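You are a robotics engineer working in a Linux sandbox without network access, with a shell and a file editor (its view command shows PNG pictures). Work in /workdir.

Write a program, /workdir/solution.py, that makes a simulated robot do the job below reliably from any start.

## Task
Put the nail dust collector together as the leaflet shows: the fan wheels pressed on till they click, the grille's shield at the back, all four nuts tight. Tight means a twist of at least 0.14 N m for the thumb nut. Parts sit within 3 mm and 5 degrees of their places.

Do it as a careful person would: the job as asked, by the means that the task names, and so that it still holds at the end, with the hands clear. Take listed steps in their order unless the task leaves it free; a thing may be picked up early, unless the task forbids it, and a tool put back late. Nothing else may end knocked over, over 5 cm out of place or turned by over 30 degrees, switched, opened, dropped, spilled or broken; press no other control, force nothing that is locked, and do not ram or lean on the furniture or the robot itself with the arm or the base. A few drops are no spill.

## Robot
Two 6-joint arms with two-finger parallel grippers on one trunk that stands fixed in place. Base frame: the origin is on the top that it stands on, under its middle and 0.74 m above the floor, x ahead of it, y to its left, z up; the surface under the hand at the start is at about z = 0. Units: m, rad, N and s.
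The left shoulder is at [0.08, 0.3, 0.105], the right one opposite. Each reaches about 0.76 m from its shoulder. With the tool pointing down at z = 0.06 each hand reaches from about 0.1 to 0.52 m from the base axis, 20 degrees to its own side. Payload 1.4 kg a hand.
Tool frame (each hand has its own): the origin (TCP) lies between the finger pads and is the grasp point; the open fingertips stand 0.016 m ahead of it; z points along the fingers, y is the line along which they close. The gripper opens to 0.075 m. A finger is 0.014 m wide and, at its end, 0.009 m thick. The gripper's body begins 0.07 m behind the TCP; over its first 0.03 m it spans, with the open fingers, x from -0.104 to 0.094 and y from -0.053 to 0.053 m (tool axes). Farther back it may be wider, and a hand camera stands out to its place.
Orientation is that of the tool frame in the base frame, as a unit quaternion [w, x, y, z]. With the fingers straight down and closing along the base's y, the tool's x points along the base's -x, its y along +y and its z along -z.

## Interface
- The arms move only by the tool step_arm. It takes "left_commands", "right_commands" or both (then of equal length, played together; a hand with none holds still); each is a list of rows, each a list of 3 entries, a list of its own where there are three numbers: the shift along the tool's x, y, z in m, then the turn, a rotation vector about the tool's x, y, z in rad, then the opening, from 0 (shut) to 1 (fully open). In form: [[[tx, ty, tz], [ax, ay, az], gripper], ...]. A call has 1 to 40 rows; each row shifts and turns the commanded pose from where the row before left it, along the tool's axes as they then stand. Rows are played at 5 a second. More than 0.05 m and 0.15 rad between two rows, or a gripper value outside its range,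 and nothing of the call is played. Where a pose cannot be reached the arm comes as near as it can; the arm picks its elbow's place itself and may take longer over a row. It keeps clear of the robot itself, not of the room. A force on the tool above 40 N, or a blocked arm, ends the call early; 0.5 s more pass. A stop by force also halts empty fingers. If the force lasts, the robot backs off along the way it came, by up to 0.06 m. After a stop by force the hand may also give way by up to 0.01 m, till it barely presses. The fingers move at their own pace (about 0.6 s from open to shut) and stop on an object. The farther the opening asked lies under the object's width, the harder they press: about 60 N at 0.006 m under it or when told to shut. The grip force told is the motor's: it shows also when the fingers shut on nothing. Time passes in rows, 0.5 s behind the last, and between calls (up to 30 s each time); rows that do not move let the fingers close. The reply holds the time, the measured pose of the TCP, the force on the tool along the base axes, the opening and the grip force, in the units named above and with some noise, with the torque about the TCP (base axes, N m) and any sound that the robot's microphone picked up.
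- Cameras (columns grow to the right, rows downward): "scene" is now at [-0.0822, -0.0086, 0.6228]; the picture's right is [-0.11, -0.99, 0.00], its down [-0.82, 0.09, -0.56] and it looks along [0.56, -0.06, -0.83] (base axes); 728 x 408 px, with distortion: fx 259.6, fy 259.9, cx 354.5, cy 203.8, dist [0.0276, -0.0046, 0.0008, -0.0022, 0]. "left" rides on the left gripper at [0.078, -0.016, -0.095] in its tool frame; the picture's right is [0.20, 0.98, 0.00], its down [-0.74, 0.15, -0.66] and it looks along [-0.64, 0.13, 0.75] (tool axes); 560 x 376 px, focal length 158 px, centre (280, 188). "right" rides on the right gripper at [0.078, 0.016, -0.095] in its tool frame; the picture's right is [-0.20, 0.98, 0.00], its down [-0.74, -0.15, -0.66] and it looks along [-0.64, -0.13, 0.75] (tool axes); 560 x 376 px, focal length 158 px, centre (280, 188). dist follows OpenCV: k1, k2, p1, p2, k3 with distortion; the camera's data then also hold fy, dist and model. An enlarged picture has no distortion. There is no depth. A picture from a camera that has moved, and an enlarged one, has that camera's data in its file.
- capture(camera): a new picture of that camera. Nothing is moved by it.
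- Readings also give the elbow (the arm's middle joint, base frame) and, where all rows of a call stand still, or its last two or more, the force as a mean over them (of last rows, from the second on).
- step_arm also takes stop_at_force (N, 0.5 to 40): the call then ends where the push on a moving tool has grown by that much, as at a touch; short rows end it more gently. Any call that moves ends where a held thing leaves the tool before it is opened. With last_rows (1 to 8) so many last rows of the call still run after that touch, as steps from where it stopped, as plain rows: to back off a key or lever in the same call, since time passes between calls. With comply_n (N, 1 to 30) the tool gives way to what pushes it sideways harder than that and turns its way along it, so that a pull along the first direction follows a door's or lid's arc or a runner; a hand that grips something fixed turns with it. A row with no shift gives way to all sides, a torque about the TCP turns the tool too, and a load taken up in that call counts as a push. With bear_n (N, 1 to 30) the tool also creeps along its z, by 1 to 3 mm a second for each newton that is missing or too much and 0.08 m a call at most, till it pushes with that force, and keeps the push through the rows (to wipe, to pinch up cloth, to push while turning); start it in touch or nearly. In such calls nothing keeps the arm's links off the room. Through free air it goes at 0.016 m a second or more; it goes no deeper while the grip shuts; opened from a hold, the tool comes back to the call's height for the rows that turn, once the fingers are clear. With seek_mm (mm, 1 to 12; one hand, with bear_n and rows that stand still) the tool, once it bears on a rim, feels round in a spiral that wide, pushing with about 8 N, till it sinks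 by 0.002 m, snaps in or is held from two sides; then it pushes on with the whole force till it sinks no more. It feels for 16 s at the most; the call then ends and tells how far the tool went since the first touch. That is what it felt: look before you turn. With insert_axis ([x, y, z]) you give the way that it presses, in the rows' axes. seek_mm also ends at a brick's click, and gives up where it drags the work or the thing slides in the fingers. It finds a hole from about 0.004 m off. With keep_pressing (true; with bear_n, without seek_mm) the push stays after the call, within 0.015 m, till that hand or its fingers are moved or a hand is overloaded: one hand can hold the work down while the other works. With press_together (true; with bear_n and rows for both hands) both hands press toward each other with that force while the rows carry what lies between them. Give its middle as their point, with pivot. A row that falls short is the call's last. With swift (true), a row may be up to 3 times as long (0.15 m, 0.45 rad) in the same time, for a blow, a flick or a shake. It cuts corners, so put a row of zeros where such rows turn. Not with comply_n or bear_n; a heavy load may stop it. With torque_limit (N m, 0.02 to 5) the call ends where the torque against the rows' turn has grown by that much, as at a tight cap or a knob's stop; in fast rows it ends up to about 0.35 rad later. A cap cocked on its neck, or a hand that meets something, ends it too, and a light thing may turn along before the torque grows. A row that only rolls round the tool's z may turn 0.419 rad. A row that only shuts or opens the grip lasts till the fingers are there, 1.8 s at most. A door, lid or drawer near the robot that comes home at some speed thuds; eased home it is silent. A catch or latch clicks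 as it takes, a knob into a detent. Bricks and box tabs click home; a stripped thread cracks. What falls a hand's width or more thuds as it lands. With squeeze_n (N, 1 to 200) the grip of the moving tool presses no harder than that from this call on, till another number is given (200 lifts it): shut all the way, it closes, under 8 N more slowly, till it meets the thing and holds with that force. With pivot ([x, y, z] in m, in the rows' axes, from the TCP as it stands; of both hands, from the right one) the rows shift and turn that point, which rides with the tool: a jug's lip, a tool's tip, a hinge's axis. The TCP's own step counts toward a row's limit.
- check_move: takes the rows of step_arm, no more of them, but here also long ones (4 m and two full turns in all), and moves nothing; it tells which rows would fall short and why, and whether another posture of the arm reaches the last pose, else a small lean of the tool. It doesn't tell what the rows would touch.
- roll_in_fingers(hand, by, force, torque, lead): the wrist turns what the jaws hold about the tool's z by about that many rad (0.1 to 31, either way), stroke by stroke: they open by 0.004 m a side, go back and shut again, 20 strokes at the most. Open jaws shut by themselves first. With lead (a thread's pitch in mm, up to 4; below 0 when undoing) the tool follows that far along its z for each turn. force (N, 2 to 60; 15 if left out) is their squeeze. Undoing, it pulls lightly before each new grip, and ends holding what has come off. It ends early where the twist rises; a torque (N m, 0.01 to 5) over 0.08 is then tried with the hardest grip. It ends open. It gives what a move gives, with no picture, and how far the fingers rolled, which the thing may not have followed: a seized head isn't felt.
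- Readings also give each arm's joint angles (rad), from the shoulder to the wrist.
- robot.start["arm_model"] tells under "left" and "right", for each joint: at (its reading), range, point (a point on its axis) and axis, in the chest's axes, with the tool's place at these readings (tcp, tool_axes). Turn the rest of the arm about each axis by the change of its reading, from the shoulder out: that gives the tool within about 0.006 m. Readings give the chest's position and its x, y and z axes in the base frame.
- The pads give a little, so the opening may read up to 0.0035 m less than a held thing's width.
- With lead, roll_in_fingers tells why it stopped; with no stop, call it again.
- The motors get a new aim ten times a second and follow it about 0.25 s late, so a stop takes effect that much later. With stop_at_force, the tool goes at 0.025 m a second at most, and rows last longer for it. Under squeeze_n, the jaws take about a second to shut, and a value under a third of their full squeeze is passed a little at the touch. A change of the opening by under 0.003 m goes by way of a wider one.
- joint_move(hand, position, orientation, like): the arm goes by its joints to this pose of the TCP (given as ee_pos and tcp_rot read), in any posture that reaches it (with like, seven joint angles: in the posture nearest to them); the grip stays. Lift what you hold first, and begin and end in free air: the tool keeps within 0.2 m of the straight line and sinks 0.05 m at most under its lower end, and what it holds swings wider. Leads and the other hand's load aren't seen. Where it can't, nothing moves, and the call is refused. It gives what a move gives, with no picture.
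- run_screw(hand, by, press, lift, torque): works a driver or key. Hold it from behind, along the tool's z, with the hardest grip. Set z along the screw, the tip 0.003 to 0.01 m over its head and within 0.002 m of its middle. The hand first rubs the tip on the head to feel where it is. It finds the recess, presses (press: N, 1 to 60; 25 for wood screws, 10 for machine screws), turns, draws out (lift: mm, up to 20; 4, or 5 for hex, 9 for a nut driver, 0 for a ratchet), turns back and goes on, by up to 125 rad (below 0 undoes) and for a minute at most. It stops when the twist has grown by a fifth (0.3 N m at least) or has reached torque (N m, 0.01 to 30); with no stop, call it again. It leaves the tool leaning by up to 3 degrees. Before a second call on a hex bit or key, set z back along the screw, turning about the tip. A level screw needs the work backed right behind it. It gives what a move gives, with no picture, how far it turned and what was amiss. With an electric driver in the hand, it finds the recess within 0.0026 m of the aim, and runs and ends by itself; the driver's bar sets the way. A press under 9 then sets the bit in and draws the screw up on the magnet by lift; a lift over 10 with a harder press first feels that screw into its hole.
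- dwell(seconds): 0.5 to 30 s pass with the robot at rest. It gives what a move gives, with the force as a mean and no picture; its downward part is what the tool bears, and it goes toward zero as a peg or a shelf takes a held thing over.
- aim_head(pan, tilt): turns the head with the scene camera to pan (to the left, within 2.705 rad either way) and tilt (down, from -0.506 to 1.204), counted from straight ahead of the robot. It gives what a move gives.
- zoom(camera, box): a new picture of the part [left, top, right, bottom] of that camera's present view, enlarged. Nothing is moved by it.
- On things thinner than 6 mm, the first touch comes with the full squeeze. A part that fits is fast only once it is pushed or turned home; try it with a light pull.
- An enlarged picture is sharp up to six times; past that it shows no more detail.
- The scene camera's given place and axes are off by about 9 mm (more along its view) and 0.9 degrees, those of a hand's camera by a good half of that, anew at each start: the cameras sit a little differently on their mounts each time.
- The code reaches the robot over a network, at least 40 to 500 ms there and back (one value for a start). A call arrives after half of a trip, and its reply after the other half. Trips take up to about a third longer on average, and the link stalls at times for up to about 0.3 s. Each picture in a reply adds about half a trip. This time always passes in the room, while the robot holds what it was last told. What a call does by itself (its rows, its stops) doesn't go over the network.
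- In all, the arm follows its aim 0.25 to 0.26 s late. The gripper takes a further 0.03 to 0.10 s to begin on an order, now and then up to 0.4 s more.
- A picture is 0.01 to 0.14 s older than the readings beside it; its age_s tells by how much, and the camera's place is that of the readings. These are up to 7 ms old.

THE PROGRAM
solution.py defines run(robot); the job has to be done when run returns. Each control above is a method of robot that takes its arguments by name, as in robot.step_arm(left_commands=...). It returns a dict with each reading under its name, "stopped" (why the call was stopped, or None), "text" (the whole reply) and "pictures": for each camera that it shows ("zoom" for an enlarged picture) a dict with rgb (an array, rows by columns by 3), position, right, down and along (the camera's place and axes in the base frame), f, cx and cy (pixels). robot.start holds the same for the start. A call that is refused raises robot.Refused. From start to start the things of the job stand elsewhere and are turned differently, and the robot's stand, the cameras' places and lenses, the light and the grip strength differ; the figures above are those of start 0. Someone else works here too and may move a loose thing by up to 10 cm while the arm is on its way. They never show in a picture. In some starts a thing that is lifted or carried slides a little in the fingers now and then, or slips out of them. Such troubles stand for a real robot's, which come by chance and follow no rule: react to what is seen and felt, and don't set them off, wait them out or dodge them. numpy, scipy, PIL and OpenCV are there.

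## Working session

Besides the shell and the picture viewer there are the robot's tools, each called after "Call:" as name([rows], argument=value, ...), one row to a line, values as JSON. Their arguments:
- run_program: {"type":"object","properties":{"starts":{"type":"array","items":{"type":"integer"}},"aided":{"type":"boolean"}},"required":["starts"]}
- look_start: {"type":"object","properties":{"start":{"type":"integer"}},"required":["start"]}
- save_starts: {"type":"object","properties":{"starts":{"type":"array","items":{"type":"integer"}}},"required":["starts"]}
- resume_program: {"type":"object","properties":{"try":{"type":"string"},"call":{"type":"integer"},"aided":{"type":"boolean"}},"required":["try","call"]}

Start 0 reads:
clock: 0.0
left_ee_pos: [0.3987, 0.2955, 0.1273]
left_tcp_rot: [-0.006, 0.001, 1.0, -0.003]
left_wrist_force: [0.1, 0.5, -0.5]
left_moment: [-0.01, -0.02, 0.01]
left_finger_gap: 0.0752
left_grip_force: 0.1
left_joint angles: [0.009, 0.449, 0.0, 1.267, 1.438, 1.564, 0.007]
left_elbow: [0.1952, 0.2971, 0.3447]
right_ee_pos: [0.3956, -0.295, 0.1191]
right_tcp_rot: [-0.012, 0.001, 1.0, 0.004]
right_wrist_force: [0.0, 0.6, -0.3]
right_moment: [0.01, 0.0, -0.01]
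right_finger_gap: 0.0749
right_grip_force: 0.0
right_joint angles: [0.009, 0.445, 0.0, 1.307, 1.414, 1.562, 0.01]
right_elbow: [0.1948, -0.2987, 0.3456]
chest position: [-0.0, -0.0001, 0.1051]
chest axes: [[1.0, 0.0, 0.0], [0.0, 1.0, 0.0], [0.0, 0.0, 1.0]]
head pan, tilt: [-0.11, 0.977]
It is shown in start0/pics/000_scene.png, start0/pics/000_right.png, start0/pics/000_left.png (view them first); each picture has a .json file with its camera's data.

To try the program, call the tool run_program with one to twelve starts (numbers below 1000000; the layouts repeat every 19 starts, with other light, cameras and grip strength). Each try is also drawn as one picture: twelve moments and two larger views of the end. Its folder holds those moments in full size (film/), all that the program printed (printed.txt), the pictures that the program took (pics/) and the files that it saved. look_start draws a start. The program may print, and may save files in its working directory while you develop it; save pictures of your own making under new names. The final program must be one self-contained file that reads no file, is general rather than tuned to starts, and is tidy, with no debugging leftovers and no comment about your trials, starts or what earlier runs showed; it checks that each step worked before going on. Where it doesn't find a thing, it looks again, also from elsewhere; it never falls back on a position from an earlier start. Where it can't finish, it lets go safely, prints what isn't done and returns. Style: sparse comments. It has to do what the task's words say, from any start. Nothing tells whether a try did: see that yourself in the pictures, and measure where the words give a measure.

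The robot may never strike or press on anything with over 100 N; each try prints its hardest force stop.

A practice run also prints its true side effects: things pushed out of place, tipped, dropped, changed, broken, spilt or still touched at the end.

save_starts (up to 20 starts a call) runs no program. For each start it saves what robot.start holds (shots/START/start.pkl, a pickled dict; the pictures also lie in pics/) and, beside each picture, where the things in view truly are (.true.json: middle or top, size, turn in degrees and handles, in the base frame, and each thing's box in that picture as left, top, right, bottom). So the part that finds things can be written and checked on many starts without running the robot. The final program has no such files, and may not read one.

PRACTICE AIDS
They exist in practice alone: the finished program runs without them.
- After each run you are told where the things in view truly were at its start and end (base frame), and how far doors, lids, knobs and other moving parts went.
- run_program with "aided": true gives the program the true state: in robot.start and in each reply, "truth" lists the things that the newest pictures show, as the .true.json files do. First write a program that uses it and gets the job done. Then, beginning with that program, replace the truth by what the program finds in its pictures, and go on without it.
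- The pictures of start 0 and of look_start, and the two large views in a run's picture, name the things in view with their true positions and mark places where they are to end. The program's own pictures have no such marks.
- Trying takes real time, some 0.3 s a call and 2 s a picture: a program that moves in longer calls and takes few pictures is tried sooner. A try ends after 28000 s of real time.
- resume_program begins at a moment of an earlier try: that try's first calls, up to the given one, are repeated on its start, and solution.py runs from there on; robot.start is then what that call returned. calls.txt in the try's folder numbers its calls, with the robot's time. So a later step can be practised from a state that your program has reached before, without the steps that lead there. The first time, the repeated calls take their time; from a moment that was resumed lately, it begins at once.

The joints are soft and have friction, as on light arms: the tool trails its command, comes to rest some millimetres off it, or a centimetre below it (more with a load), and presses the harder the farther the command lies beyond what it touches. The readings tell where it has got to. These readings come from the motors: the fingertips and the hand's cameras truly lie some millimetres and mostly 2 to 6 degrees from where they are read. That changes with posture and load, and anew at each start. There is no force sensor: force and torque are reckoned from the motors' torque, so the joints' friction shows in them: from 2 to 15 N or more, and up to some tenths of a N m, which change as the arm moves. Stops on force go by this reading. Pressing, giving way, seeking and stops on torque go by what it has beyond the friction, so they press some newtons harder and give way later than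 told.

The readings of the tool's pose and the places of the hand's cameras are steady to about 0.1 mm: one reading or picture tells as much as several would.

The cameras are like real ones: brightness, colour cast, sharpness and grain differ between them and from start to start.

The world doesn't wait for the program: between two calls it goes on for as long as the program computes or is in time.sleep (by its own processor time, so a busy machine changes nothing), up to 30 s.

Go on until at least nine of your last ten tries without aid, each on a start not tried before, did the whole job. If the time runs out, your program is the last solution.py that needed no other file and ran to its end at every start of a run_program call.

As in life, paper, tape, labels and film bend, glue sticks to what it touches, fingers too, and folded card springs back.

```bash
cd /workdir; ls -laR . | head -50; cat start0/pics/*.json; nproc; free -g; python3 -V
```

```text
.:
total 16
drwxr-xr-x  4 agent agent 4096 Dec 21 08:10 .
drwxr-xr-x 22 root  root  4096 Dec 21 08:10 ..
drwxr-xr-x  2 agent agent 4096 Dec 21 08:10 pics
drwxr-xr-x  3 agent agent 4096 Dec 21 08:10 start0

./pics:
total 8
drwxr-xr-x 2 agent agent 4096 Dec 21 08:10 .
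drwxr-xr-x 4 agent agent 4096 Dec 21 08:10 ..

./start0:
total 12
drwxr-xr-x 3 agent agent 4096 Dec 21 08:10 .
drwxr-xr-x 4 agent agent 4096 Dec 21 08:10 ..
drwxr-xr-x 2 agent agent 4096 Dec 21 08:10 pics

./start0/pics:
total 1032
drwxr-xr-x 2 agent agent   4096 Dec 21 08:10 .
drwxr-xr-x 3 agent agent   4096 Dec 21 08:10 ..
-rw-r--r-- 1 agent agent    196 Jan  1  1970 000_left.json
-rw-r--r-- 1 agent agent 277517 Jan  1  1970 000_left.png
-rw-r--r-- 1 agent agent    200 Jan  1  1970 000_right.json
-rw-r--r-- 1 agent agent 337305 Jan  1  1970 000_right.png
-rw-r--r-- 1 agent agent    279 Jan  1  1970 000_scene.json
-rw-r--r-- 1 agent agent 415302 Jan  1  1970 000_scene.png
{"position": [0.3219, 0.28, 0.2226], "right": [-0.2011, 0.9795, -0.0046], "down": [0.7466, 0.1562, 0.6467], "along": [0.6342, 0.1266, -0.7628], "f": 158.4, "cx": 280.0, "cy": 188.0, "age_s": 0.03}{"position": [0.3197, -0.2794, 0.2164], "right": [0.2045, 0.9789, 0.0043], "down": [0.7538, -0.1602, 0.6373], "along": [0.6245, -0.1271, -0.7706], "f": 158.4, "cx": 280.0, "cy": 188.0, "age_s": 0.043}{"position": [-0.0822, -0.0086, 0.6228], "right": [-0.1095, -0.994, 0.0], "down": [-0.8238, 0.0907, -0.5596], "along": [0.5562, -0.0613, -0.8288], "f": 259.6, "cx": 354.5, "cy": 203.8, "fy": 259.9, "dist": [0.0276, -0.0046, 0.0008, -0.0022, 0], "model": "radial", "age_s": 0.035}2
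               total        used        free      shared  buff/cache   available
Mem:               3           0           3           0           0           3
Swap:              0           0           0
Python 3.13.15
```

View /workdir/start0/pics/000_scene.png

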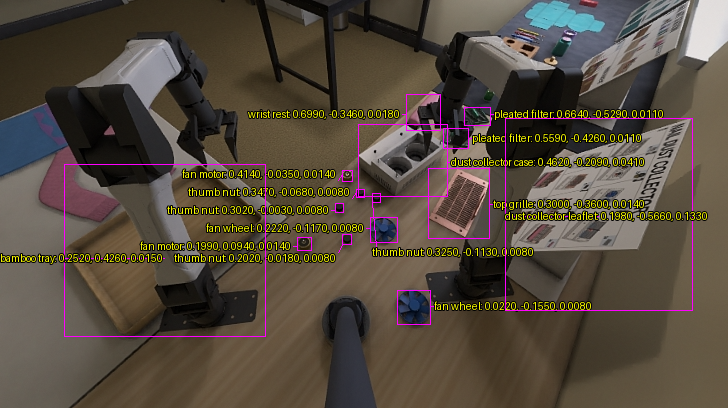

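View /workdir/start0/pics/000_right.png

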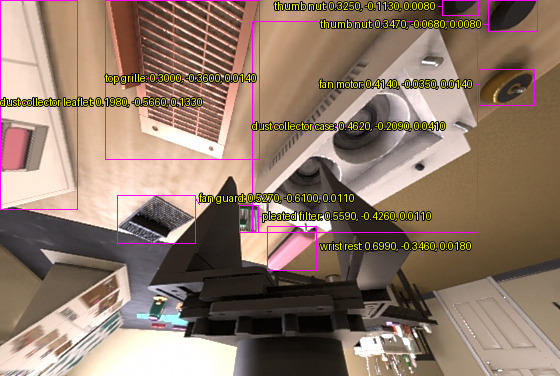

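View /workdir/start0/pics/000_left.png

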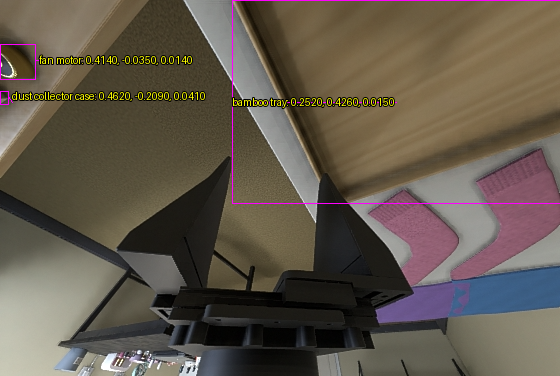

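Call:
save_starts(starts=[0,1,2,3,4,5,6,7,8,9,10,11,12,13,14,15,16,17,18])

```text
shots/0: start.pkl, pics/000_scene.true.json, pics/000_right.true.json, pics/000_left.true.json
shots/1: start.pkl, pics/000_scene.true.json, pics/000_right.true.json, pics/000_left.true.json
shots/2: start.pkl, pics/000_scene.true.json, pics/000_right.true.json, pics/000_left.true.json
shots/3: start.pkl, pics/000_scene.true.json, pics/000_right.true.json, pics/000_left.true.json
shots/4: start.pkl, pics/000_scene.true.json, pics/000_right.true.json, pics/000_left.true.json
shots/5: start.pkl, pics/000_scene.true.json, pics/000_right.true.json, pics/000_left.true.json
shots/6: start.pkl, pics/000_scene.true.json, pics/000_right.true.json, pics/000_left.true.json
shots/7: start.pkl, pics/000_scene.true.json, pics/000_right.true.json, pics/000_left.true.json
shots/8: start.pkl, pics/000_scene.true.json, pics/000_right.true.json, pics/000_left.true.json
shots/9: start.pkl, pics/000_scene.true.json, pics/000_right.true.json, pics/000_left.true.json
shots/10: start.pkl, pics/000_scene.true.json, pics/000_right.true.json, pics/000_left.true.json
shots/11: start.pkl, pics/000_scene.true.json, pics/000_right.true.json, pics/000_left.true.json
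shots/12: start.pkl, pics/000_scene.true.json, pics/000_right.true.json, pics/000_left.true.json
shots/13: start.pkl, pics/000_scene.true.json, pics/000_right.true.json, pics/000_left.true.json
shots/14: start.pkl, pics/000_scene.true.json, pics/000_right.true.json, pics/000_left.true.json
shots/15: start.pkl, pics/000_scene.true.json, pics/000_right.true.json, pics/000_left.true.json
shots/16: start.pkl, pics/000_scene.true.json, pics/000_right.true.json, pics/000_left.true.json
shots/17: start.pkl, pics/000_scene.true.json, pics/000_right.true.json, pics/000_left.true.json
shots/18: start.pkl, pics/000_scene.true.json, pics/000_right.true.json, pics/000_left.true.json
```

```bash
cd /workdir; ls -R shots/0; cat shots/0/pics/000_scene.true.json; echo; python3 -c "
import pickle
s=pickle.load(open('shots/0/start.pkl','rb'))
for k,v in s.items():
    if k=='pictures':
        for c,p in v.items(): print(c,{a:(b.shape if a=='rgb' else b) for a,b in p.items()})
    else: print(k,repr(v))
"; pip list 2>/dev/null; which gcc g++ cc clang
```

```text
shots/0:
pics
start.pkl

shots/0/pics:
000_left.json
000_left.png
000_left.true.json
000_right.json
000_right.png
000_right.true.json
000_scene.json
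000_scene.png
000_scene.true.json
{"time_s": 0.0, "things": [{"name": "dust collector case", "centre": [0.462, -0.209, 0.041], "size": [0.22, 0.165, 0.081], "yaw": 126.0, "tilt": 0, "foot_top_z": [0.0, 0.081], "box": [358, 124, 447, 196]}, {"name": "fan motor", "centre": [0.199, 0.094, 0.014], "size": [0.032, 0.032, 0.028], "yaw": -146.0, "tilt": 0, "foot_top_z": [0.0, 0.028], "box": [297, 237, 311, 250]}, {"name": "pleated filter", "centre": [0.559, -0.426, 0.011], "size": [0.079, 0.084, 0.021], "yaw": 159.0, "tilt": 0, "foot_top_z": [0.0, 0.021], "box": [443, 128, 468, 148]}, {"name": "fan motor", "centre": [0.414, -0.035, 0.014], "size": [0.032, 0.032, 0.028], "yaw": -135.0, "tilt": 0, "foot_top_z": [0.0, 0.028], "box": [342, 170, 352, 181]}, {"name": "pleated filter", "centre": [0.664, -0.529, 0.011], "size": [0.079, 0.084, 0.021], "yaw": -85.0, "tilt": 0, "foot_top_z": [0.0, 0.021], "box": [464, 107, 490, 125]}, {"name": "fan guard", "centre": [0.527, -0.61, 0.011], "size": [0.17, 0.084, 0.022], "yaw": 111.0, "tilt": 0, "foot_top_z": [0.0, 0.022]}, {"name": "top grille", "centre": [0.3, -0.36, 0.014], "size": [0.22, 0.106, 0.028], "yaw": 141.0, "tilt": 0, "foot_top_z": [0.0, 0.028], "box": [428, 168, 489, 238]}, {"name": "wrist rest", "centre": [0.699, -0.346, 0.018], "size": [0.194, 0.047, 0.035], "yaw": -41.0, "tilt": 0, "foot_top_z": [0.0, 0.035], "box": [406, 94, 440, 130]}, {"name": "fan wheel", "centre": [0.222, -0.117, 0.008], "size": [0.073, 0.073, 0.016], "yaw": -24.0, "tilt": 0, "foot_top_z": [0.0, 0.016], "box": [370, 217, 397, 242]}, {"name": "fan wheel", "centre": [0.022, -0.155, 0.008], "size": [0.073, 0.073, 0.016], "yaw": -162.0, "tilt": 0, "foot_top_z": [0.0, 0.016], "box": [397, 290, 430, 324]}, {"name": "thumb nut", "centre": [0.325, -0.113, 0.008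], "size": [0.022, 0.022, 0.016], "yaw": 148.0, "tilt": 0, "foot_top_z": [0.0, 0.017], "box": [372, 193, 380, 202]}, {"name": "thumb nut", "centre": [0.347, -0.068, 0.008], "size": [0.022, 0.022, 0.016], "yaw": 141.0, "tilt": 0, "foot_top_z": [0.0, 0.017], "box": [356, 189, 364, 197]}, {"name": "thumb nut", "centre": [0.302, -0.003, 0.008], "size": [0.022, 0.022, 0.016], "yaw": -36.0, "tilt": 0, "foot_top_z": [0.0, 0.017], "box": [335, 203, 343, 212]}, {"name": "thumb nut", "centre": [0.202, -0.018, 0.008], "size": [0.022, 0.022, 0.016], "yaw": -24.0, "tilt": 0, "foot_top_z": [0.0, 0.017], "box": [342, 234, 351, 244]}, {"name": "bamboo tray", "centre": [0.252, 0.426, 0.015], "size": [0.3, 0.36, 0.03], "yaw": 45.0, "tilt": 0, "foot_top_z": [0.0, 0.03], "box": [64, 164, 265, 336]}, {"name": "dust collector leaflet", "centre": [0.198, -0.566, 0.133], "size": [0.42, 0.193, 0.265], "yaw": 130.0, "tilt": 0, "foot_top_z": [0.0, 0.265], "box": [505, 118, 692, 310]}]}
stopped None
text 'clock: 0.0\nleft_ee_pos: [0.3987, 0.2955, 0.1273]\nleft_tcp_rot: [-0.006, 0.001, 1.0, -0.003]\nleft_wrist_force: [0.1, 0.5, -0.5]\nleft_moment: [-0.01, -0.02, 0.01]\nleft_finger_gap: 0.0752\nleft_grip_force: 0.1\nleft_joint angles: [0.009, 0.449, 0.0, 1.267, 1.438, 1.564, 0.007]\nleft_elbow: [0.1952, 0.2971, 0.3447]\nright_ee_pos: [0.3956, -0.295, 0.1191]\nright_tcp_rot: [-0.012, 0.001, 1.0, 0.004]\nright_wrist_force: [0.0, 0.6, -0.3]\nright_moment: [0.01, 0.0, -0.01]\nright_finger_gap: 0.0749\nright_grip_force: 0.0\nright_joint angles: [0.009, 0.445, 0.0, 1.307, 1.414, 1.562, 0.01]\nright_elbow: [0.1948, -0.2987, 0.3456]\nchest position: [-0.0, -0.0001, 0.1051]\nchest axes: [[1.0, 0.0, 0.0], [0.0, 1.0, 0.0], [0.0, 0.0, 1.0]]\nhead pan, tilt: [-0.11, 0.977]'
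clock 0.0
left_ee_pos [0.3987, 0.2955, 0.1273]
left_tcp_rot [-0.006, 0.001, 1.0, -0.003]
left_wrist_force [0.1, 0.5, -0.5]
left_moment [-0.01, -0.02, 0.01]
left_finger_gap 0.0752
left_grip_force 0.1
left_joint angles [0.009, 0.449, 0.0, 1.267, 1.438, 1.564, 0.007]
left_elbow [0.1952, 0.2971, 0.3447]
right_ee_pos [0.3956, -0.295, 0.1191]
right_tcp_rot [-0.012, 0.001, 1.0, 0.004]
right_wrist_force [0.0, 0.6, -0.3]
right_moment [0.01, 0.0, -0.01]
right_finger_gap 0.0749
right_grip_force 0.0
right_joint angles [0.009, 0.445, 0.0, 1.307, 1.414, 1.562, 0.01]
right_elbow [0.1948, -0.2987, 0.3456]
chest position [-0.0, -0.0001, 0.1051]
chest axes [[1.0, 0.0, 0.0], [0.0, 1.0, 0.0], [0.0, 0.0, 1.0]]
head pan, tilt [-0.11, 0.977]
scene {'position': array([-0.0822, -0.0086,  0.6228]), 'right': array([-0.1095, -0.994 ,  0.    ]), 'down': array([-0.8238,  0.0907, -0.5596]), 'along': array([ 0.5562, -0.0613, -0.8288]), 'f': 259.6, 'cx': 354.5, 'cy': 203.8, 'fy': 259.9, 'dist': array([ 0.0276, -0.0046,  0.0008, -0.0022,  0.    ]), 'model': 'radial', 'age_s': 0.035, 'rgb': (408, 728, 3)}
right {'position': array([ 0.3197, -0.2794,  0.2164]), 'right': array([0.2045, 0.9789, 0.0043]), 'down': array([ 0.7538, -0.1602,  0.6373]), 'along': array([ 0.6245, -0.1271, -0.7706]), 'f': 158.4, 'cx': 280.0, 'cy': 188.0, 'age_s': 0.043, 'rgb': (376, 560, 3)}
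left {'position': array([0.3219, 0.28  , 0.2226]), 'right': array([-0.2011,  0.9795, -0.0046]), 'down': array([0.7466, 0.1562, 0.6467]), 'along': array([ 0.6342,  0.1266, -0.7628]), 'f': 158.4, 'cx': 280.0, 'cy': 188.0, 'age_s': 0.03, 'rgb': (376, 560, 3)}
arm_model {'left': {'at': [0.0089, 0.44838, 0.0, 1.26693, 1.43815, 1.56382, 0.00698], 'range': [[-2.58309, 3.01942], [-1.53589, 2.05949], [0.0, 0.0], [0.03491, 3.05433], [-1.53589, 1.53589], [0.03491, 3.10669], [-2.05949, 2.05949]], 'point': [[0.06, 0.3, -0.0409], [0.08, 0.2998, 0.0], [0.08, 0.2998, 0.0], [0.1944, 0.2988, 0.2379], [0.4455, 0.2966, 0.262], [0.4841, 0.2962, 0.1876], [0.4442, 0.2963, 0.1527]], 'axis': [[0.0, 0.0, -1.0], [0.0089, 1.0, 0.0], [0.0, 0.0, 0.0], [0.0089, 1.0, 0.0], [0.0089, 1.0, 0.0], [0.9999, -0.0089, -0.0119], [0.012, 0.007, 0.9999]], 'slides': [False, False, False, False, False, False, False], 'tcp': [0.3987, 0.2955, 0.0223], 'tool_axes': [[-0.9999, 0.0018, 0.012], [0.0017, 1.0, -0.007], [-0.012, -0.007, -0.9999]]}, 'right': {'at': [0.00908, 0.44454, 0.0, 1.3076, 1.41337, 1.56137, 0.0103], 'range': [[-2.58309, 3.01942], [-1.53589, 2.05949], [0.0, 0.0], [0.03491, 3.05433], [-1.53589, 1.53589], [0.03491, 3.10669], [-2.05949, 2.05949]], 'point': [[0.06, -0.3, -0.0409], [0.08, -0.2998, 0.0], [0.08, -0.2998, 0.0], [0.1935, -0.2988, 0.2384], [0.4453, -0.2965, 0.2532], [0.4831, -0.2962, 0.1783], [0.4427, -0.2962, 0.1439]], 'axis': [[0.0, 0.0, 1.0], [-0.009, 1.0, 0.0], [0.0, 0.0, 0.0], [-0.009, 1.0, 0.0], [-0.009, 1.0, 0.0], [-0.9997, -0.009, 0.0239], [-0.024, 0.0092, -0.9997]], 'slides': [False, False, False, False, False, False, False], 'tcp': [0.3956, -0.295, 0.014], 'tool_axes': [[-0.9997, 0.0012, 0.024], [0.0015, 1.0, 0.0092], [-0.024, 0.0092, -0.9997]]}}which: no gcc in (/usr/local/sbin:/usr/local/bin:/usr/sbin:/usr/bin:/sbin:/bin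)
which: no g++ in (/usr/local/sbin:/usr/local/bin:/usr/sbin:/usr/bin:/sbin:/bin)
which: no cc in (/usr/local/sbin:/usr/local/bin:/usr/sbin:/usr/bin:/sbin:/bin)
which: no clang in (/usr/local/sbin:/usr/local/bin:/usr/sbin:/usr/bin:/sbin:/bin)
```

```bash
cd /workdir; python3 -c "
import json
for s in range(19):
    d=json.load(open(f'shots/{s}/pics/000_scene.true.json'))
    print('---',s)
    for t in d['things']:
        print('  ',t['name'],t['centre'],t['size'],t['yaw'],t['tilt'], {k:v for k,v in t.items() if k not in ('name','centre','size','yaw','tilt','foot_top_z','box')})
" | head -150; python3 -c "
import numpy,scipy,cv2,PIL;print(numpy.__version__,scipy.__version__,cv2.__version__,PIL.__version__)
import pkgutil;print([m.name for m in pkgutil.iter_modules() if 'site-packages' in str(m.module_finder)])"
```

```text
--- 0
   dust collector case [0.462, -0.209, 0.041] [0.22, 0.165, 0.081] 126.0 0 {}
   fan motor [0.199, 0.094, 0.014] [0.032, 0.032, 0.028] -146.0 0 {}
   pleated filter [0.559, -0.426, 0.011] [0.079, 0.084, 0.021] 159.0 0 {}
   fan motor [0.414, -0.035, 0.014] [0.032, 0.032, 0.028] -135.0 0 {}
   pleated filter [0.664, -0.529, 0.011] [0.079, 0.084, 0.021] -85.0 0 {}
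   fan guard [0.527, -0.61, 0.011] [0.17, 0.084, 0.022] 111.0 0 {}
   top grille [0.3, -0.36, 0.014] [0.22, 0.106, 0.028] 141.0 0 {}
   wrist rest [0.699, -0.346, 0.018] [0.194, 0.047, 0.035] -41.0 0 {}
   fan wheel [0.222, -0.117, 0.008] [0.073, 0.073, 0.016] -24.0 0 {}
   fan wheel [0.022, -0.155, 0.008] [0.073, 0.073, 0.016] -162.0 0 {}
   thumb nut [0.325, -0.113, 0.008] [0.022, 0.022, 0.016] 148.0 0 {}
   thumb nut [0.347, -0.068, 0.008] [0.022, 0.022, 0.016] 141.0 0 {}
   thumb nut [0.302, -0.003, 0.008] [0.022, 0.022, 0.016] -36.0 0 {}
   thumb nut [0.202, -0.018, 0.008] [0.022, 0.022, 0.016] -24.0 0 {}
   bamboo tray [0.252, 0.426, 0.015] [0.3, 0.36, 0.03] 45.0 0 {}
   dust collector leaflet [0.198, -0.566, 0.133] [0.42, 0.193, 0.265] 130.0 0 {}
--- 1
   dust collector case [0.48, -0.216, 0.041] [0.22, 0.165, 0.081] 142.0 0 {}
   pleated filter [0.565, -0.407, 0.011] [0.079, 0.084, 0.021] 146.0 0 {}
   fan motor [0.332, -0.06, 0.014] [0.032, 0.032, 0.028] 15.0 0 {}
   pleated filter [0.656, -0.507, 0.011] [0.079, 0.084, 0.021] -151.0 0 {}
   fan guard [0.518, -0.565, 0.011] [0.17, 0.084, 0.022] 131.0 0 {}
   top grille [0.345, -0.354, 0.014] [0.22, 0.106, 0.028] 137.0 0 {}
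   wrist rest [0.683, -0.349, 0.018] [0.194, 0.047, 0.035] -55.0 0 {}
   fan wheel [0.171, -0.205, 0.008] [0.073, 0.073, 0.016] 132.0 0 {}
   fan wheel [0.099, -0.039, 0.008] [0.073, 0.073, 0.016] 136.0 0 {}
   thumb nut [0.39, -0.093, 0.008] [0.022, 0.022, 0.016] 75.0 0 {}
   thumb nut [0.282, -0.213, 0.008] [0.022, 0.022, 0.016] 42.0 0 {}
   thumb nut [0.304, 0.033, 0.008] [0.022, 0.022, 0.016] 163.0 0 {}
   thumb nut [0.18, -0.008, 0.008] [0.022, 0.022, 0.016] 98.0 0 {}
   bamboo tray [0.252, 0.426, 0.015] [0.3, 0.36, 0.03] 45.0 0 {}
   dust collector leaflet [0.249, -0.604, 0.133] [0.42, 0.193, 0.265] 134.0 0 {}
--- 2
   dust collector case [0.486, -0.269, 0.041] [0.22, 0.165, 0.081] 143.0 0 {}
   fan motor [0.291, 0.009, 0.014] [0.032, 0.032, 0.028] -33.0 0 {}
   pleated filter [0.548, -0.476, 0.011] [0.079, 0.084, 0.021] 134.0 0 {}
   fan motor [0.264, -0.107, 0.014] [0.032, 0.032, 0.028] -133.0 0 {}
   pleated filter [0.657, -0.524, 0.011] [0.079, 0.084, 0.021] 145.0 0 {}
   fan guard [0.486, -0.584, 0.011] [0.17, 0.084, 0.022] -54.0 0 {}
   top grille [0.317, -0.406, 0.014] [0.22, 0.106, 0.028] 141.0 0 {}
   wrist rest [0.713, -0.428, 0.018] [0.194, 0.047, 0.035] 135.0 0 {}
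   fan wheel [0.19, -0.23, 0.008] [0.073, 0.073, 0.016] -34.0 0 {}
   fan wheel [0.063, -0.103, 0.008] [0.073, 0.073, 0.016] -21.0 0 {}
   thumb nut [0.348, -0.121, 0.008] [0.022, 0.022, 0.016] -135.0 0 {}
   thumb nut [0.403, -0.017, 0.008] [0.022, 0.022, 0.016] 113.0 0 {}
   thumb nut [0.231, -0.154, 0.008] [0.022, 0.022, 0.016] -58.0 0 {}
   thumb nut [0.171, -0.094, 0.008] [0.022, 0.022, 0.016] 83.0 0 {}
   bamboo tray [0.288, 0.391, 0.015] [0.3, 0.36, 0.03] 45.0 0 {}
   dust collector leaflet [0.242, -0.609, 0.133] [0.42, 0.193, 0.265] 132.0 0 {}
--- 3
   dust collector case [0.529, -0.285, 0.041] [0.22, 0.165, 0.081] 146.0 0 {}
   fan motor [0.243, 0.053, 0.014] [0.032, 0.032, 0.028] -135.0 0 {}
   pleated filter [0.593, -0.497, 0.011] [0.079, 0.084, 0.021] 135.0 0 {}
   fan motor [0.265, -0.099, 0.014] [0.032, 0.032, 0.028] 34.0 0 {}
   fan guard [0.537, -0.699, 0.011] [0.17, 0.084, 0.022] -3.0 0 {}
   top grille [0.371, -0.415, 0.014] [0.22, 0.106, 0.028] 152.0 0 {}
   wrist rest [0.74, -0.429, 0.018] [0.194, 0.047, 0.035] -36.0 0 {}
   fan wheel [0.292, -0.178, 0.008] [0.073, 0.073, 0.016] 49.0 0 {}
   fan wheel [0.191, -0.235, 0.008] [0.073, 0.073, 0.016] 115.0 0 {}
   thumb nut [0.429, -0.101, 0.008] [0.022, 0.022, 0.016] -160.0 0 {}
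   thumb nut [0.357, -0.127, 0.008] [0.022, 0.022, 0.016] -96.0 0 {}
   thumb nut [0.254, -0.033, 0.008] [0.022, 0.022, 0.016] -1.0 0 {}
   thumb nut [0.302, 0.06, 0.008] [0.022, 0.022, 0.016] -150.0 0 {}
   bamboo tray [0.323, 0.356, 0.015] [0.3, 0.36, 0.03] 45.0 0 {}
   dust collector leaflet [0.206, -0.545, 0.133] [0.42, 0.193, 0.265] 132.0 0 {}
--- 4
   dust collector case [0.461, -0.188, 0.041] [0.22, 0.165, 0.081] 130.0 0 {}
   fan motor [0.155, -0.123, 0.014] [0.032, 0.032, 0.028] -17.0 0 {}
   pleated filter [0.543, -0.391, 0.011] [0.079, 0.084, 0.021] -160.0 0 {}
   fan motor [0.08, -0.149, 0.014] [0.032, 0.032, 0.028] -118.0 0 {}
   pleated filter [0.651, -0.527, 0.011] [0.079, 0.084, 0.021] -152.0 0 {}
   fan guard [0.47, -0.523, 0.011] [0.17, 0.084, 0.022] -35.0 0 {}
   top grille [0.308, -0.373, 0.014] [0.22, 0.106, 0.028] 132.0 0 {}
   wrist rest [0.713, -0.387, 0.018] [0.194, 0.047, 0.035] 152.0 0 {}
   fan wheel [0.201, -0.213, 0.008] [0.073, 0.073, 0.016] -135.0 0 {}
   fan wheel [0.267, -0.107, 0.008] [0.073, 0.073, 0.016] 37.0 0 {}
   thumb nut [0.367, -0.026, 0.008] [0.022, 0.022, 0.016] 163.0 0 {}
   thumb nut [0.34, 0.017, 0.008] [0.022, 0.022, 0.016] 134.0 0 {}
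   thumb nut [0.337, -0.074, 0.008] [0.022, 0.022, 0.016] -140.0 0 {}
   thumb nut [0.188, 0.023, 0.008] [0.022, 0.022, 0.016] 50.0 0 {}
   bamboo tray [0.252, 0.426, 0.015] [0.3, 0.36, 0.03] 45.0 0 {}
   dust collector leaflet [0.197, -0.565, 0.133] [0.42, 0.193, 0.265] 130.0 0 {}
--- 5
   dust collector case [0.542, -0.262, 0.041] [0.22, 0.165, 0.081] 134.0 0 {}
   fan motor [0.195, 0.016, 0.014] [0.032, 0.032, 0.028] -92.0 0 {}
   pleated filter [0.621, -0.45, 0.011] [0.079, 0.084, 0.021] 84.0 0 {}
   fan motor [0.186, -0.192, 0.014] [0.032, 0.032, 0.028] -61.0 0 {}
   pleated filter [0.697, -0.561, 0.011] [0.079, 0.084, 0.021] 101.0 0 {}
   fan guard [0.575, -0.661, 0.011] [0.17, 0.084, 0.022] -40.0 0 {}
   top grille [0.38, -0.424, 0.014] [0.22, 0.106, 0.028] 144.0 0 {}
   fan wheel [0.303, -0.247, 0.008] [0.073, 0.073, 0.016] -61.0 0 {}
   fan wheel [0.276, -0.069, 0.008] [0.073, 0.073, 0.016] 49.0 0 {}
   thumb nut [0.412, -0.166, 0.008] [0.022, 0.022, 0.016] 49.0 0 {}
   thumb nut [0.325, -0.129, 0.008] [0.022, 0.022, 0.016] -129.0 0 {}
   thumb nut [0.369, -0.057, 0.008] [0.022, 0.022, 0.016] -12.0 0 {}
   thumb nut [0.426, -0.091, 0.008] [0.022, 0.022, 0.016] -173.0 0 {}
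   bamboo tray [0.323, 0.356, 0.015] [0.3, 0.36, 0.03] 45.0 0 {}
   dust collector leaflet [0.298, -0.664, 0.133] [0.42, 0.193, 0.265] 132.0 0 {}
--- 6
   dust collector case [0.546, -0.279, 0.041] [0.22, 0.165, 0.081] 142.0 0 {}
   fan motor [0.339, -0.228, 0.014] [0.032, 0.032, 0.028] 154.0 0 {}
   fan motor [0.268, -0.21, 0.014] [0.032, 0.032, 0.028] -57.0 0 {}
   pleated filter [0.534, -0.533, 0.011] [0.079, 0.084, 0.021] 49.0 0 {}
   fan guard [0.562, -0.698, 0.011] [0.17, 0.084, 0.022] 25.0 0 {}
   top grille [0.371, -0.426, 0.014] [0.22, 0.106, 0.028] 146.0 0 {}
   wrist rest [0.756, -0.564, 0.018] [0.194, 0.047, 0.035] 92.0 0 {}
   fan wheel [0.209, -0.328, 0.008] [0.073, 0.073, 0.016] 145.0 0 {}
   fan wheel [0.132, -0.116, 0.008] [0.073, 0.073, 0.016] 110.0 0 {}
   thumb nut [0.464, -0.134, 0.008] [0.022, 0.022, 0.016] 174.0 0 {}
   thumb nut [0.374, -0.183, 0.008] [0.022, 0.022, 0.016] 75.0 0 {}
   thumb nut [0.349, -0.083, 0.008] [0.022, 0.022, 0.016] 41.0 0 {}
   thumb nut [0.27, -0.044, 0.008] [0.022, 0.022, 0.016] 110.0 0 {}
   bamboo tray [0.323, 0.356, 0.015] [0.3, 0.36, 0.03] 45.0 0 {}
   dust collector leaflet [0.228, -0.588, 0.133] [0.42, 0.193, 0.265] 134.0 0 {}
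--- 7
   dust collector case [0.457, -0.222, 0.041] [0.22, 0.165, 0.081] 135.0 0 {}
   fan motor [0.353, -0.077, 0.014] [0.032, 0.032, 0.028] 26.0 0 {}
   pleated filter [0.55, -0.402, 0.011] [0.079, 0.084, 0.021] 95.0 0 {}
   fan motor [0.081, -0.128, 0.014] [0.032, 0.032, 0.028] -100.0 0 {}
   pleated filter [0.642, -0.491, 0.011] [0.079, 0.084, 0.021] -137.0 0 {}
   fan guard [0.496, -0.557, 0.011] [0.17, 0.084, 0.022] 130.0 0 {}
   top grille [0.337, -0.39, 0.014] [0.22, 0.106, 0.028] 138.0 0 {}
   wrist rest [0.708, -0.358, 0.018] [0.194, 0.047, 0.035] 145.0 0 {}
   fan wheel [0.202, -0.255, 0.008] [0.073, 0.073, 0.016] -92.0 0 {}
   fan wheel [0.232, -0.044, 0.008] [0.073, 0.073, 0.016] 146.0 0 {}
   thumb nut [0.41, -0.038, 0.008] [0.022, 0.022, 0.016] -77.0 0 {}
   thumb nut [0.369, -0.002, 0.008] [0.022, 0.022, 0.016] -5.0 0 {}
   thumb nut [0.195, 0.03, 0.008] [0.022, 0.022, 0.016] 167.0 0 {}
   thumb nut [0.298, 0.06, 0.008] [0.022, 0.022, 0.016] -170.0 0 {}
   bamboo tray [0.252, 0.426, 0.015] [0.3, 0.36, 0.03] 45.0 0 {}
   dust collector leaflet [0.255, -0.587, 0.133] [0.42, 0.193, 0.265] 138.0 0 {}
--- 8
   dust collector case [0.52, -0.307, 0.041] [0.22, 0.165, 0.081] 137.0 0 {}
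   fan motor [0.39, -0.166, 0.014] [0.032, 0.032, 0.028] -129.0 0 {}
   pleated filter [0.617, -0.463, 0.011] [0.079, 0.084, 0.021] 140.0 0 {}
   fan motor [0.462, -0.1, 0.014] [0.032, 0.032, 0.028] 123.0 0 {}
   pleated filter [0.699, -0.568, 0.011] [0.079, 0.084, 0.021] -93.0 0 {}
   fan guard [0.557, -0.622, 0.011] [0.17, 0.084, 0.022] -44.0 0 {}
   top grille [0.362, -0.441, 0.014] [0.22, 0.106, 0.028] 138.0 0 {}
   wrist rest [0.729, -0.427, 0.018] [0.194, 0.047, 0.035] 134.0 0 {}
   fan wheel [0.211, -0.282, 0.008] [0.073, 0.073, 0.016] 163.0 0 {}
   fan wheel [0.213, -0.086, 0.008] [0.073, 0.073, 0.016] 33.0 0 {}
   thumb nut [0.301, -0.154, 0.008] [0.022, 0.022, 0.016] -52.0 0 {}
   thumb nut [0.376, -0.219, 0.008] [0.022, 0.022, 0.016] 123.0 0 {}
   thumb nut [0.344, -0.093, 0.008] [0.022, 0.022, 0.016] 76.0 0 {}
   thumb nut [0.302, 0.061, 0.008] [0.022, 0.022, 0.016] -175.0 0 {}
   bamboo tray [0.323, 0.356, 0.015] [0.3, 0.36, 0.03] 45.0 0 {}
   dust collector leaflet [0.24, -0.62, 0.133] [0.42, 0.193, 0.265] 131.0 0 {}
--- 9
2.3.5 1.16.1 4.12.0 12.3.0
['OpenGL', 'PIL', 'absl', 'etils', 'fsspec', 'glfw', 'importlib_resources', 'mujoco', 'numpy', 'scipy', 'typing_extensions', 'zipp']Exception ignored on flushing sys.stdout:
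BrokenPipeError: [Errno 32] Broken pipe
```

```bash
cd /workdir; mkdir -p view; python3 -c "
import pickle,numpy as np
from PIL import Image
ims=[pickle.load(open(f'shots/{s}/start.pkl','rb'))['pictures']['scene']['rgb'] for s in range(19)]
for k,idx in enumerate([range(0,6),range(6,12),range(12,18)]):
    a=[ims[i] for i in idx]
    Image.fromarray(np.vstack([np.hstack(a[i:i+2]) for i in range(0,6,2)])).save(f'view/m{k}.png')
"
```

```text
(no output)
```

View /workdir/view/m0.png

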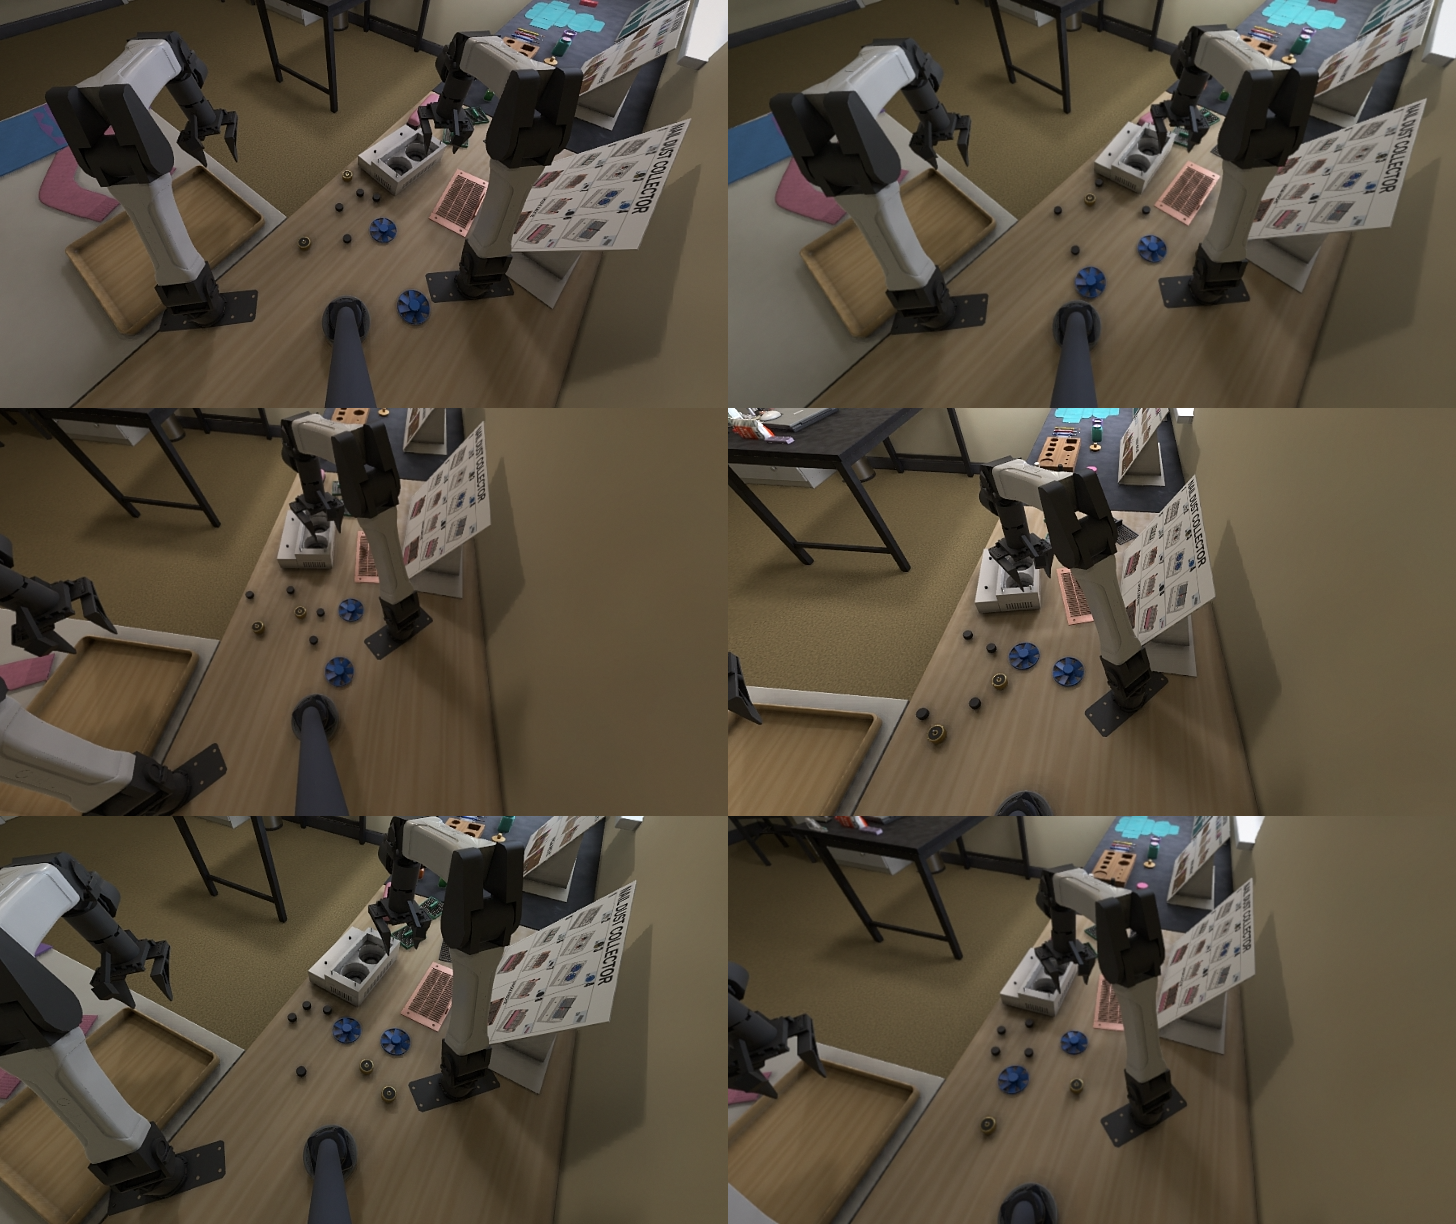

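```bash
cd /workdir; cat > solution.py <<'EOF'
import numpy as np
from scipy.spatial.transform import Rotation as Rot
def run(robot):
    print([k for k in dir(robot) if not k.startswith('_')])
    print(robot.start.keys())
    r=robot.zoom(camera='scene', box=[500,110,700,260])
    print(r['text']); print({k:v for k,v in r['pictures']['zoom'].items() if k!='rgb'}, r['pictures']['zoom']['rgb'].shape)
    robot.zoom(camera='scene', box=[350,115,470,200])
    robot.zoom(camera='scene', box=[290,160,410,255])
    r=robot.joint_move(hand='right', position=[0.3,-0.1,0.3], orientation=[0,0,1,0])
    print(r['text'], r['pictures'].keys())
    r=robot.aim_head(pan=-0.7, tilt=0.7)
    print(r['text'], r['pictures'].keys())
    r=robot.aim_head(pan=-1.1, tilt=0.7)
    robot.zoom(camera='scene', box=[264,104,464,304])
    r=robot.step_arm(right_commands=[[[0,0,0],[0,0,0],1]])
    print(r['text'], r['pictures'].keys())
EOF
```

```text
(no output)
```

Call:
run_program(starts=[0], aided=true)

```text
start 0: the program crashed; ended at 0 s after 4 calls; force stops 0; side effects: none; picture: runs/002_start0/film.png
truly, at the start (base frame, m): dust collector case middle [0.462, -0.209, 0.041], turned 126.0 degrees; fan motor middle [0.199, 0.094, 0.014], turned -146.0 degrees; pleated filter middle [0.559, -0.426, 0.011], turned 159.0 degrees; fan motor middle [0.414, -0.035, 0.014], turned -135.0 degrees; pleated filter middle [0.664, -0.529, 0.011], turned -85.0 degrees; fan guard middle [0.527, -0.61, 0.011], turned 111.0 degrees; top grille middle [0.3, -0.36, 0.014], turned 141.0 degrees; wrist rest middle [0.699, -0.346, 0.018], turned -41.0 degrees; fan wheel middle [0.222, -0.117, 0.008], turned -24.0 degrees; fan wheel middle [0.022, -0.155, 0.008], turned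 -162.0 degrees; thumb nut middle [0.325, -0.113, 0.008], turned 148.0 degrees; thumb nut middle [0.347, -0.068, 0.008], turned 141.0 degrees; thumb nut middle [0.302, -0.003, 0.008], turned -36.0 degrees; thumb nut middle [0.202, -0.018, 0.008], turned -24.0 degrees; bamboo tray middle [0.252, 0.426, 0.015], turned 45.0 degrees; dust collector leaflet middle [0.198, -0.566, 0.133], turned 130.0 degrees
truly, at the end (base frame, m): dust collector case middle [0.462, -0.209, 0.041], turned 126.0 degrees; fan motor middle [0.199, 0.094, 0.014], turned -146.0 degrees; pleated filter middle [0.559, -0.426, 0.011], turned 159.0 degrees; fan motor middle [0.414, -0.035, 0.014], turned -135.0 degrees; pleated filter middle [0.664, -0.529, 0.011], turned -85.0 degrees; fan guard middle [0.527, -0.61, 0.011], turned 111.0 degrees; top grille middle [0.3, -0.36, 0.014], turned 141.0 degrees; wrist rest middle [0.699, -0.346, 0.018], turned -41.0 degrees; fan wheel middle [0.222, -0.117, 0.008], turned -24.0 degrees; fan wheel middle [0.022, -0.155, 0.008], turned -162.0 degrees; thumb nut middle [0.325, -0.113, 0.008], turned 148.0 degrees; thumb nut middle [0.347, -0.068, 0.008], turned 141.0 degrees; thumb nut middle [0.302, -0.003, 0.008], turned -36.0 degrees; thumb nut middle [0.202, -0.018, 0.008], turned -24.0 degrees; bamboo tray middle [0.252, 0.426, 0.015], turned 45.0 degrees; dust collector leaflet middle [0.198, -0.566, 0.133], turned 130.0 degrees
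['Refused', 'start']
dict_keys(['stopped', 'text', 'clock', 'left_ee_pos', 'left_tcp_rot', 'left_wrist_force', 'left_moment', 'left_finger_gap', 'left_grip_force', 'left_joint angles', 'left_elbow', 'right_ee_pos', 'right_tcp_rot', 'right_wrist_force', 'right_moment', 'right_finger_gap', 'right_grip_force', 'right_joint angles', 'right_elbow', 'chest position', 'chest axes', 'head pan, tilt', 'truth', 'pictures', 'arm_model'])
2.75 times; it has an f, cx and cy of its own
{'position': array([-0.0822, -0.0086,  0.6228]), 'right': array([-0.1095, -0.994 ,  0.    ]), 'down': array([-0.8238,  0.0907, -0.5596]), 'along': array([ 0.5562, -0.0613, -0.8288]), 'f': 713.9, 'cx': -274.6, 'cy': 255.6, 'age_s': 0.025} (409, 728, 3)
Traceback (most recent call last):
  File "solution.py", line 10, in run
    r=robot.joint_move(hand='right', position=[0.3,-0.1,0.3], orientation=[0,0,1,0])
Refused: it found no way there; nothing moved
```

```bash
cd /workdir; ls -R runs/002_start0; cat runs/002_start0/calls.txt
```

```text
runs/002_start0:
calls.txt
film
film.png
pics
printed.txt
solution.py

runs/002_start0/film:
00_0s.png
01_0s.png
02_0s.png
03_0s.png
04_0s.png
05_0s.png
06_0s.png
07_0s.png
08_0s.png
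09_0s.png
10_0s.png
11_0s.png

runs/002_start0/pics:
000_left.json
000_left.png
000_right.json
000_right.png
000_scene.json
000_scene.png
001_zoom.json
001_zoom.png
002_zoom.json
002_zoom.png
003_zoom.json
003_zoom.png
1 0.1 s zoom
2 0.2 s zoom
3 0.3 s zoom
```

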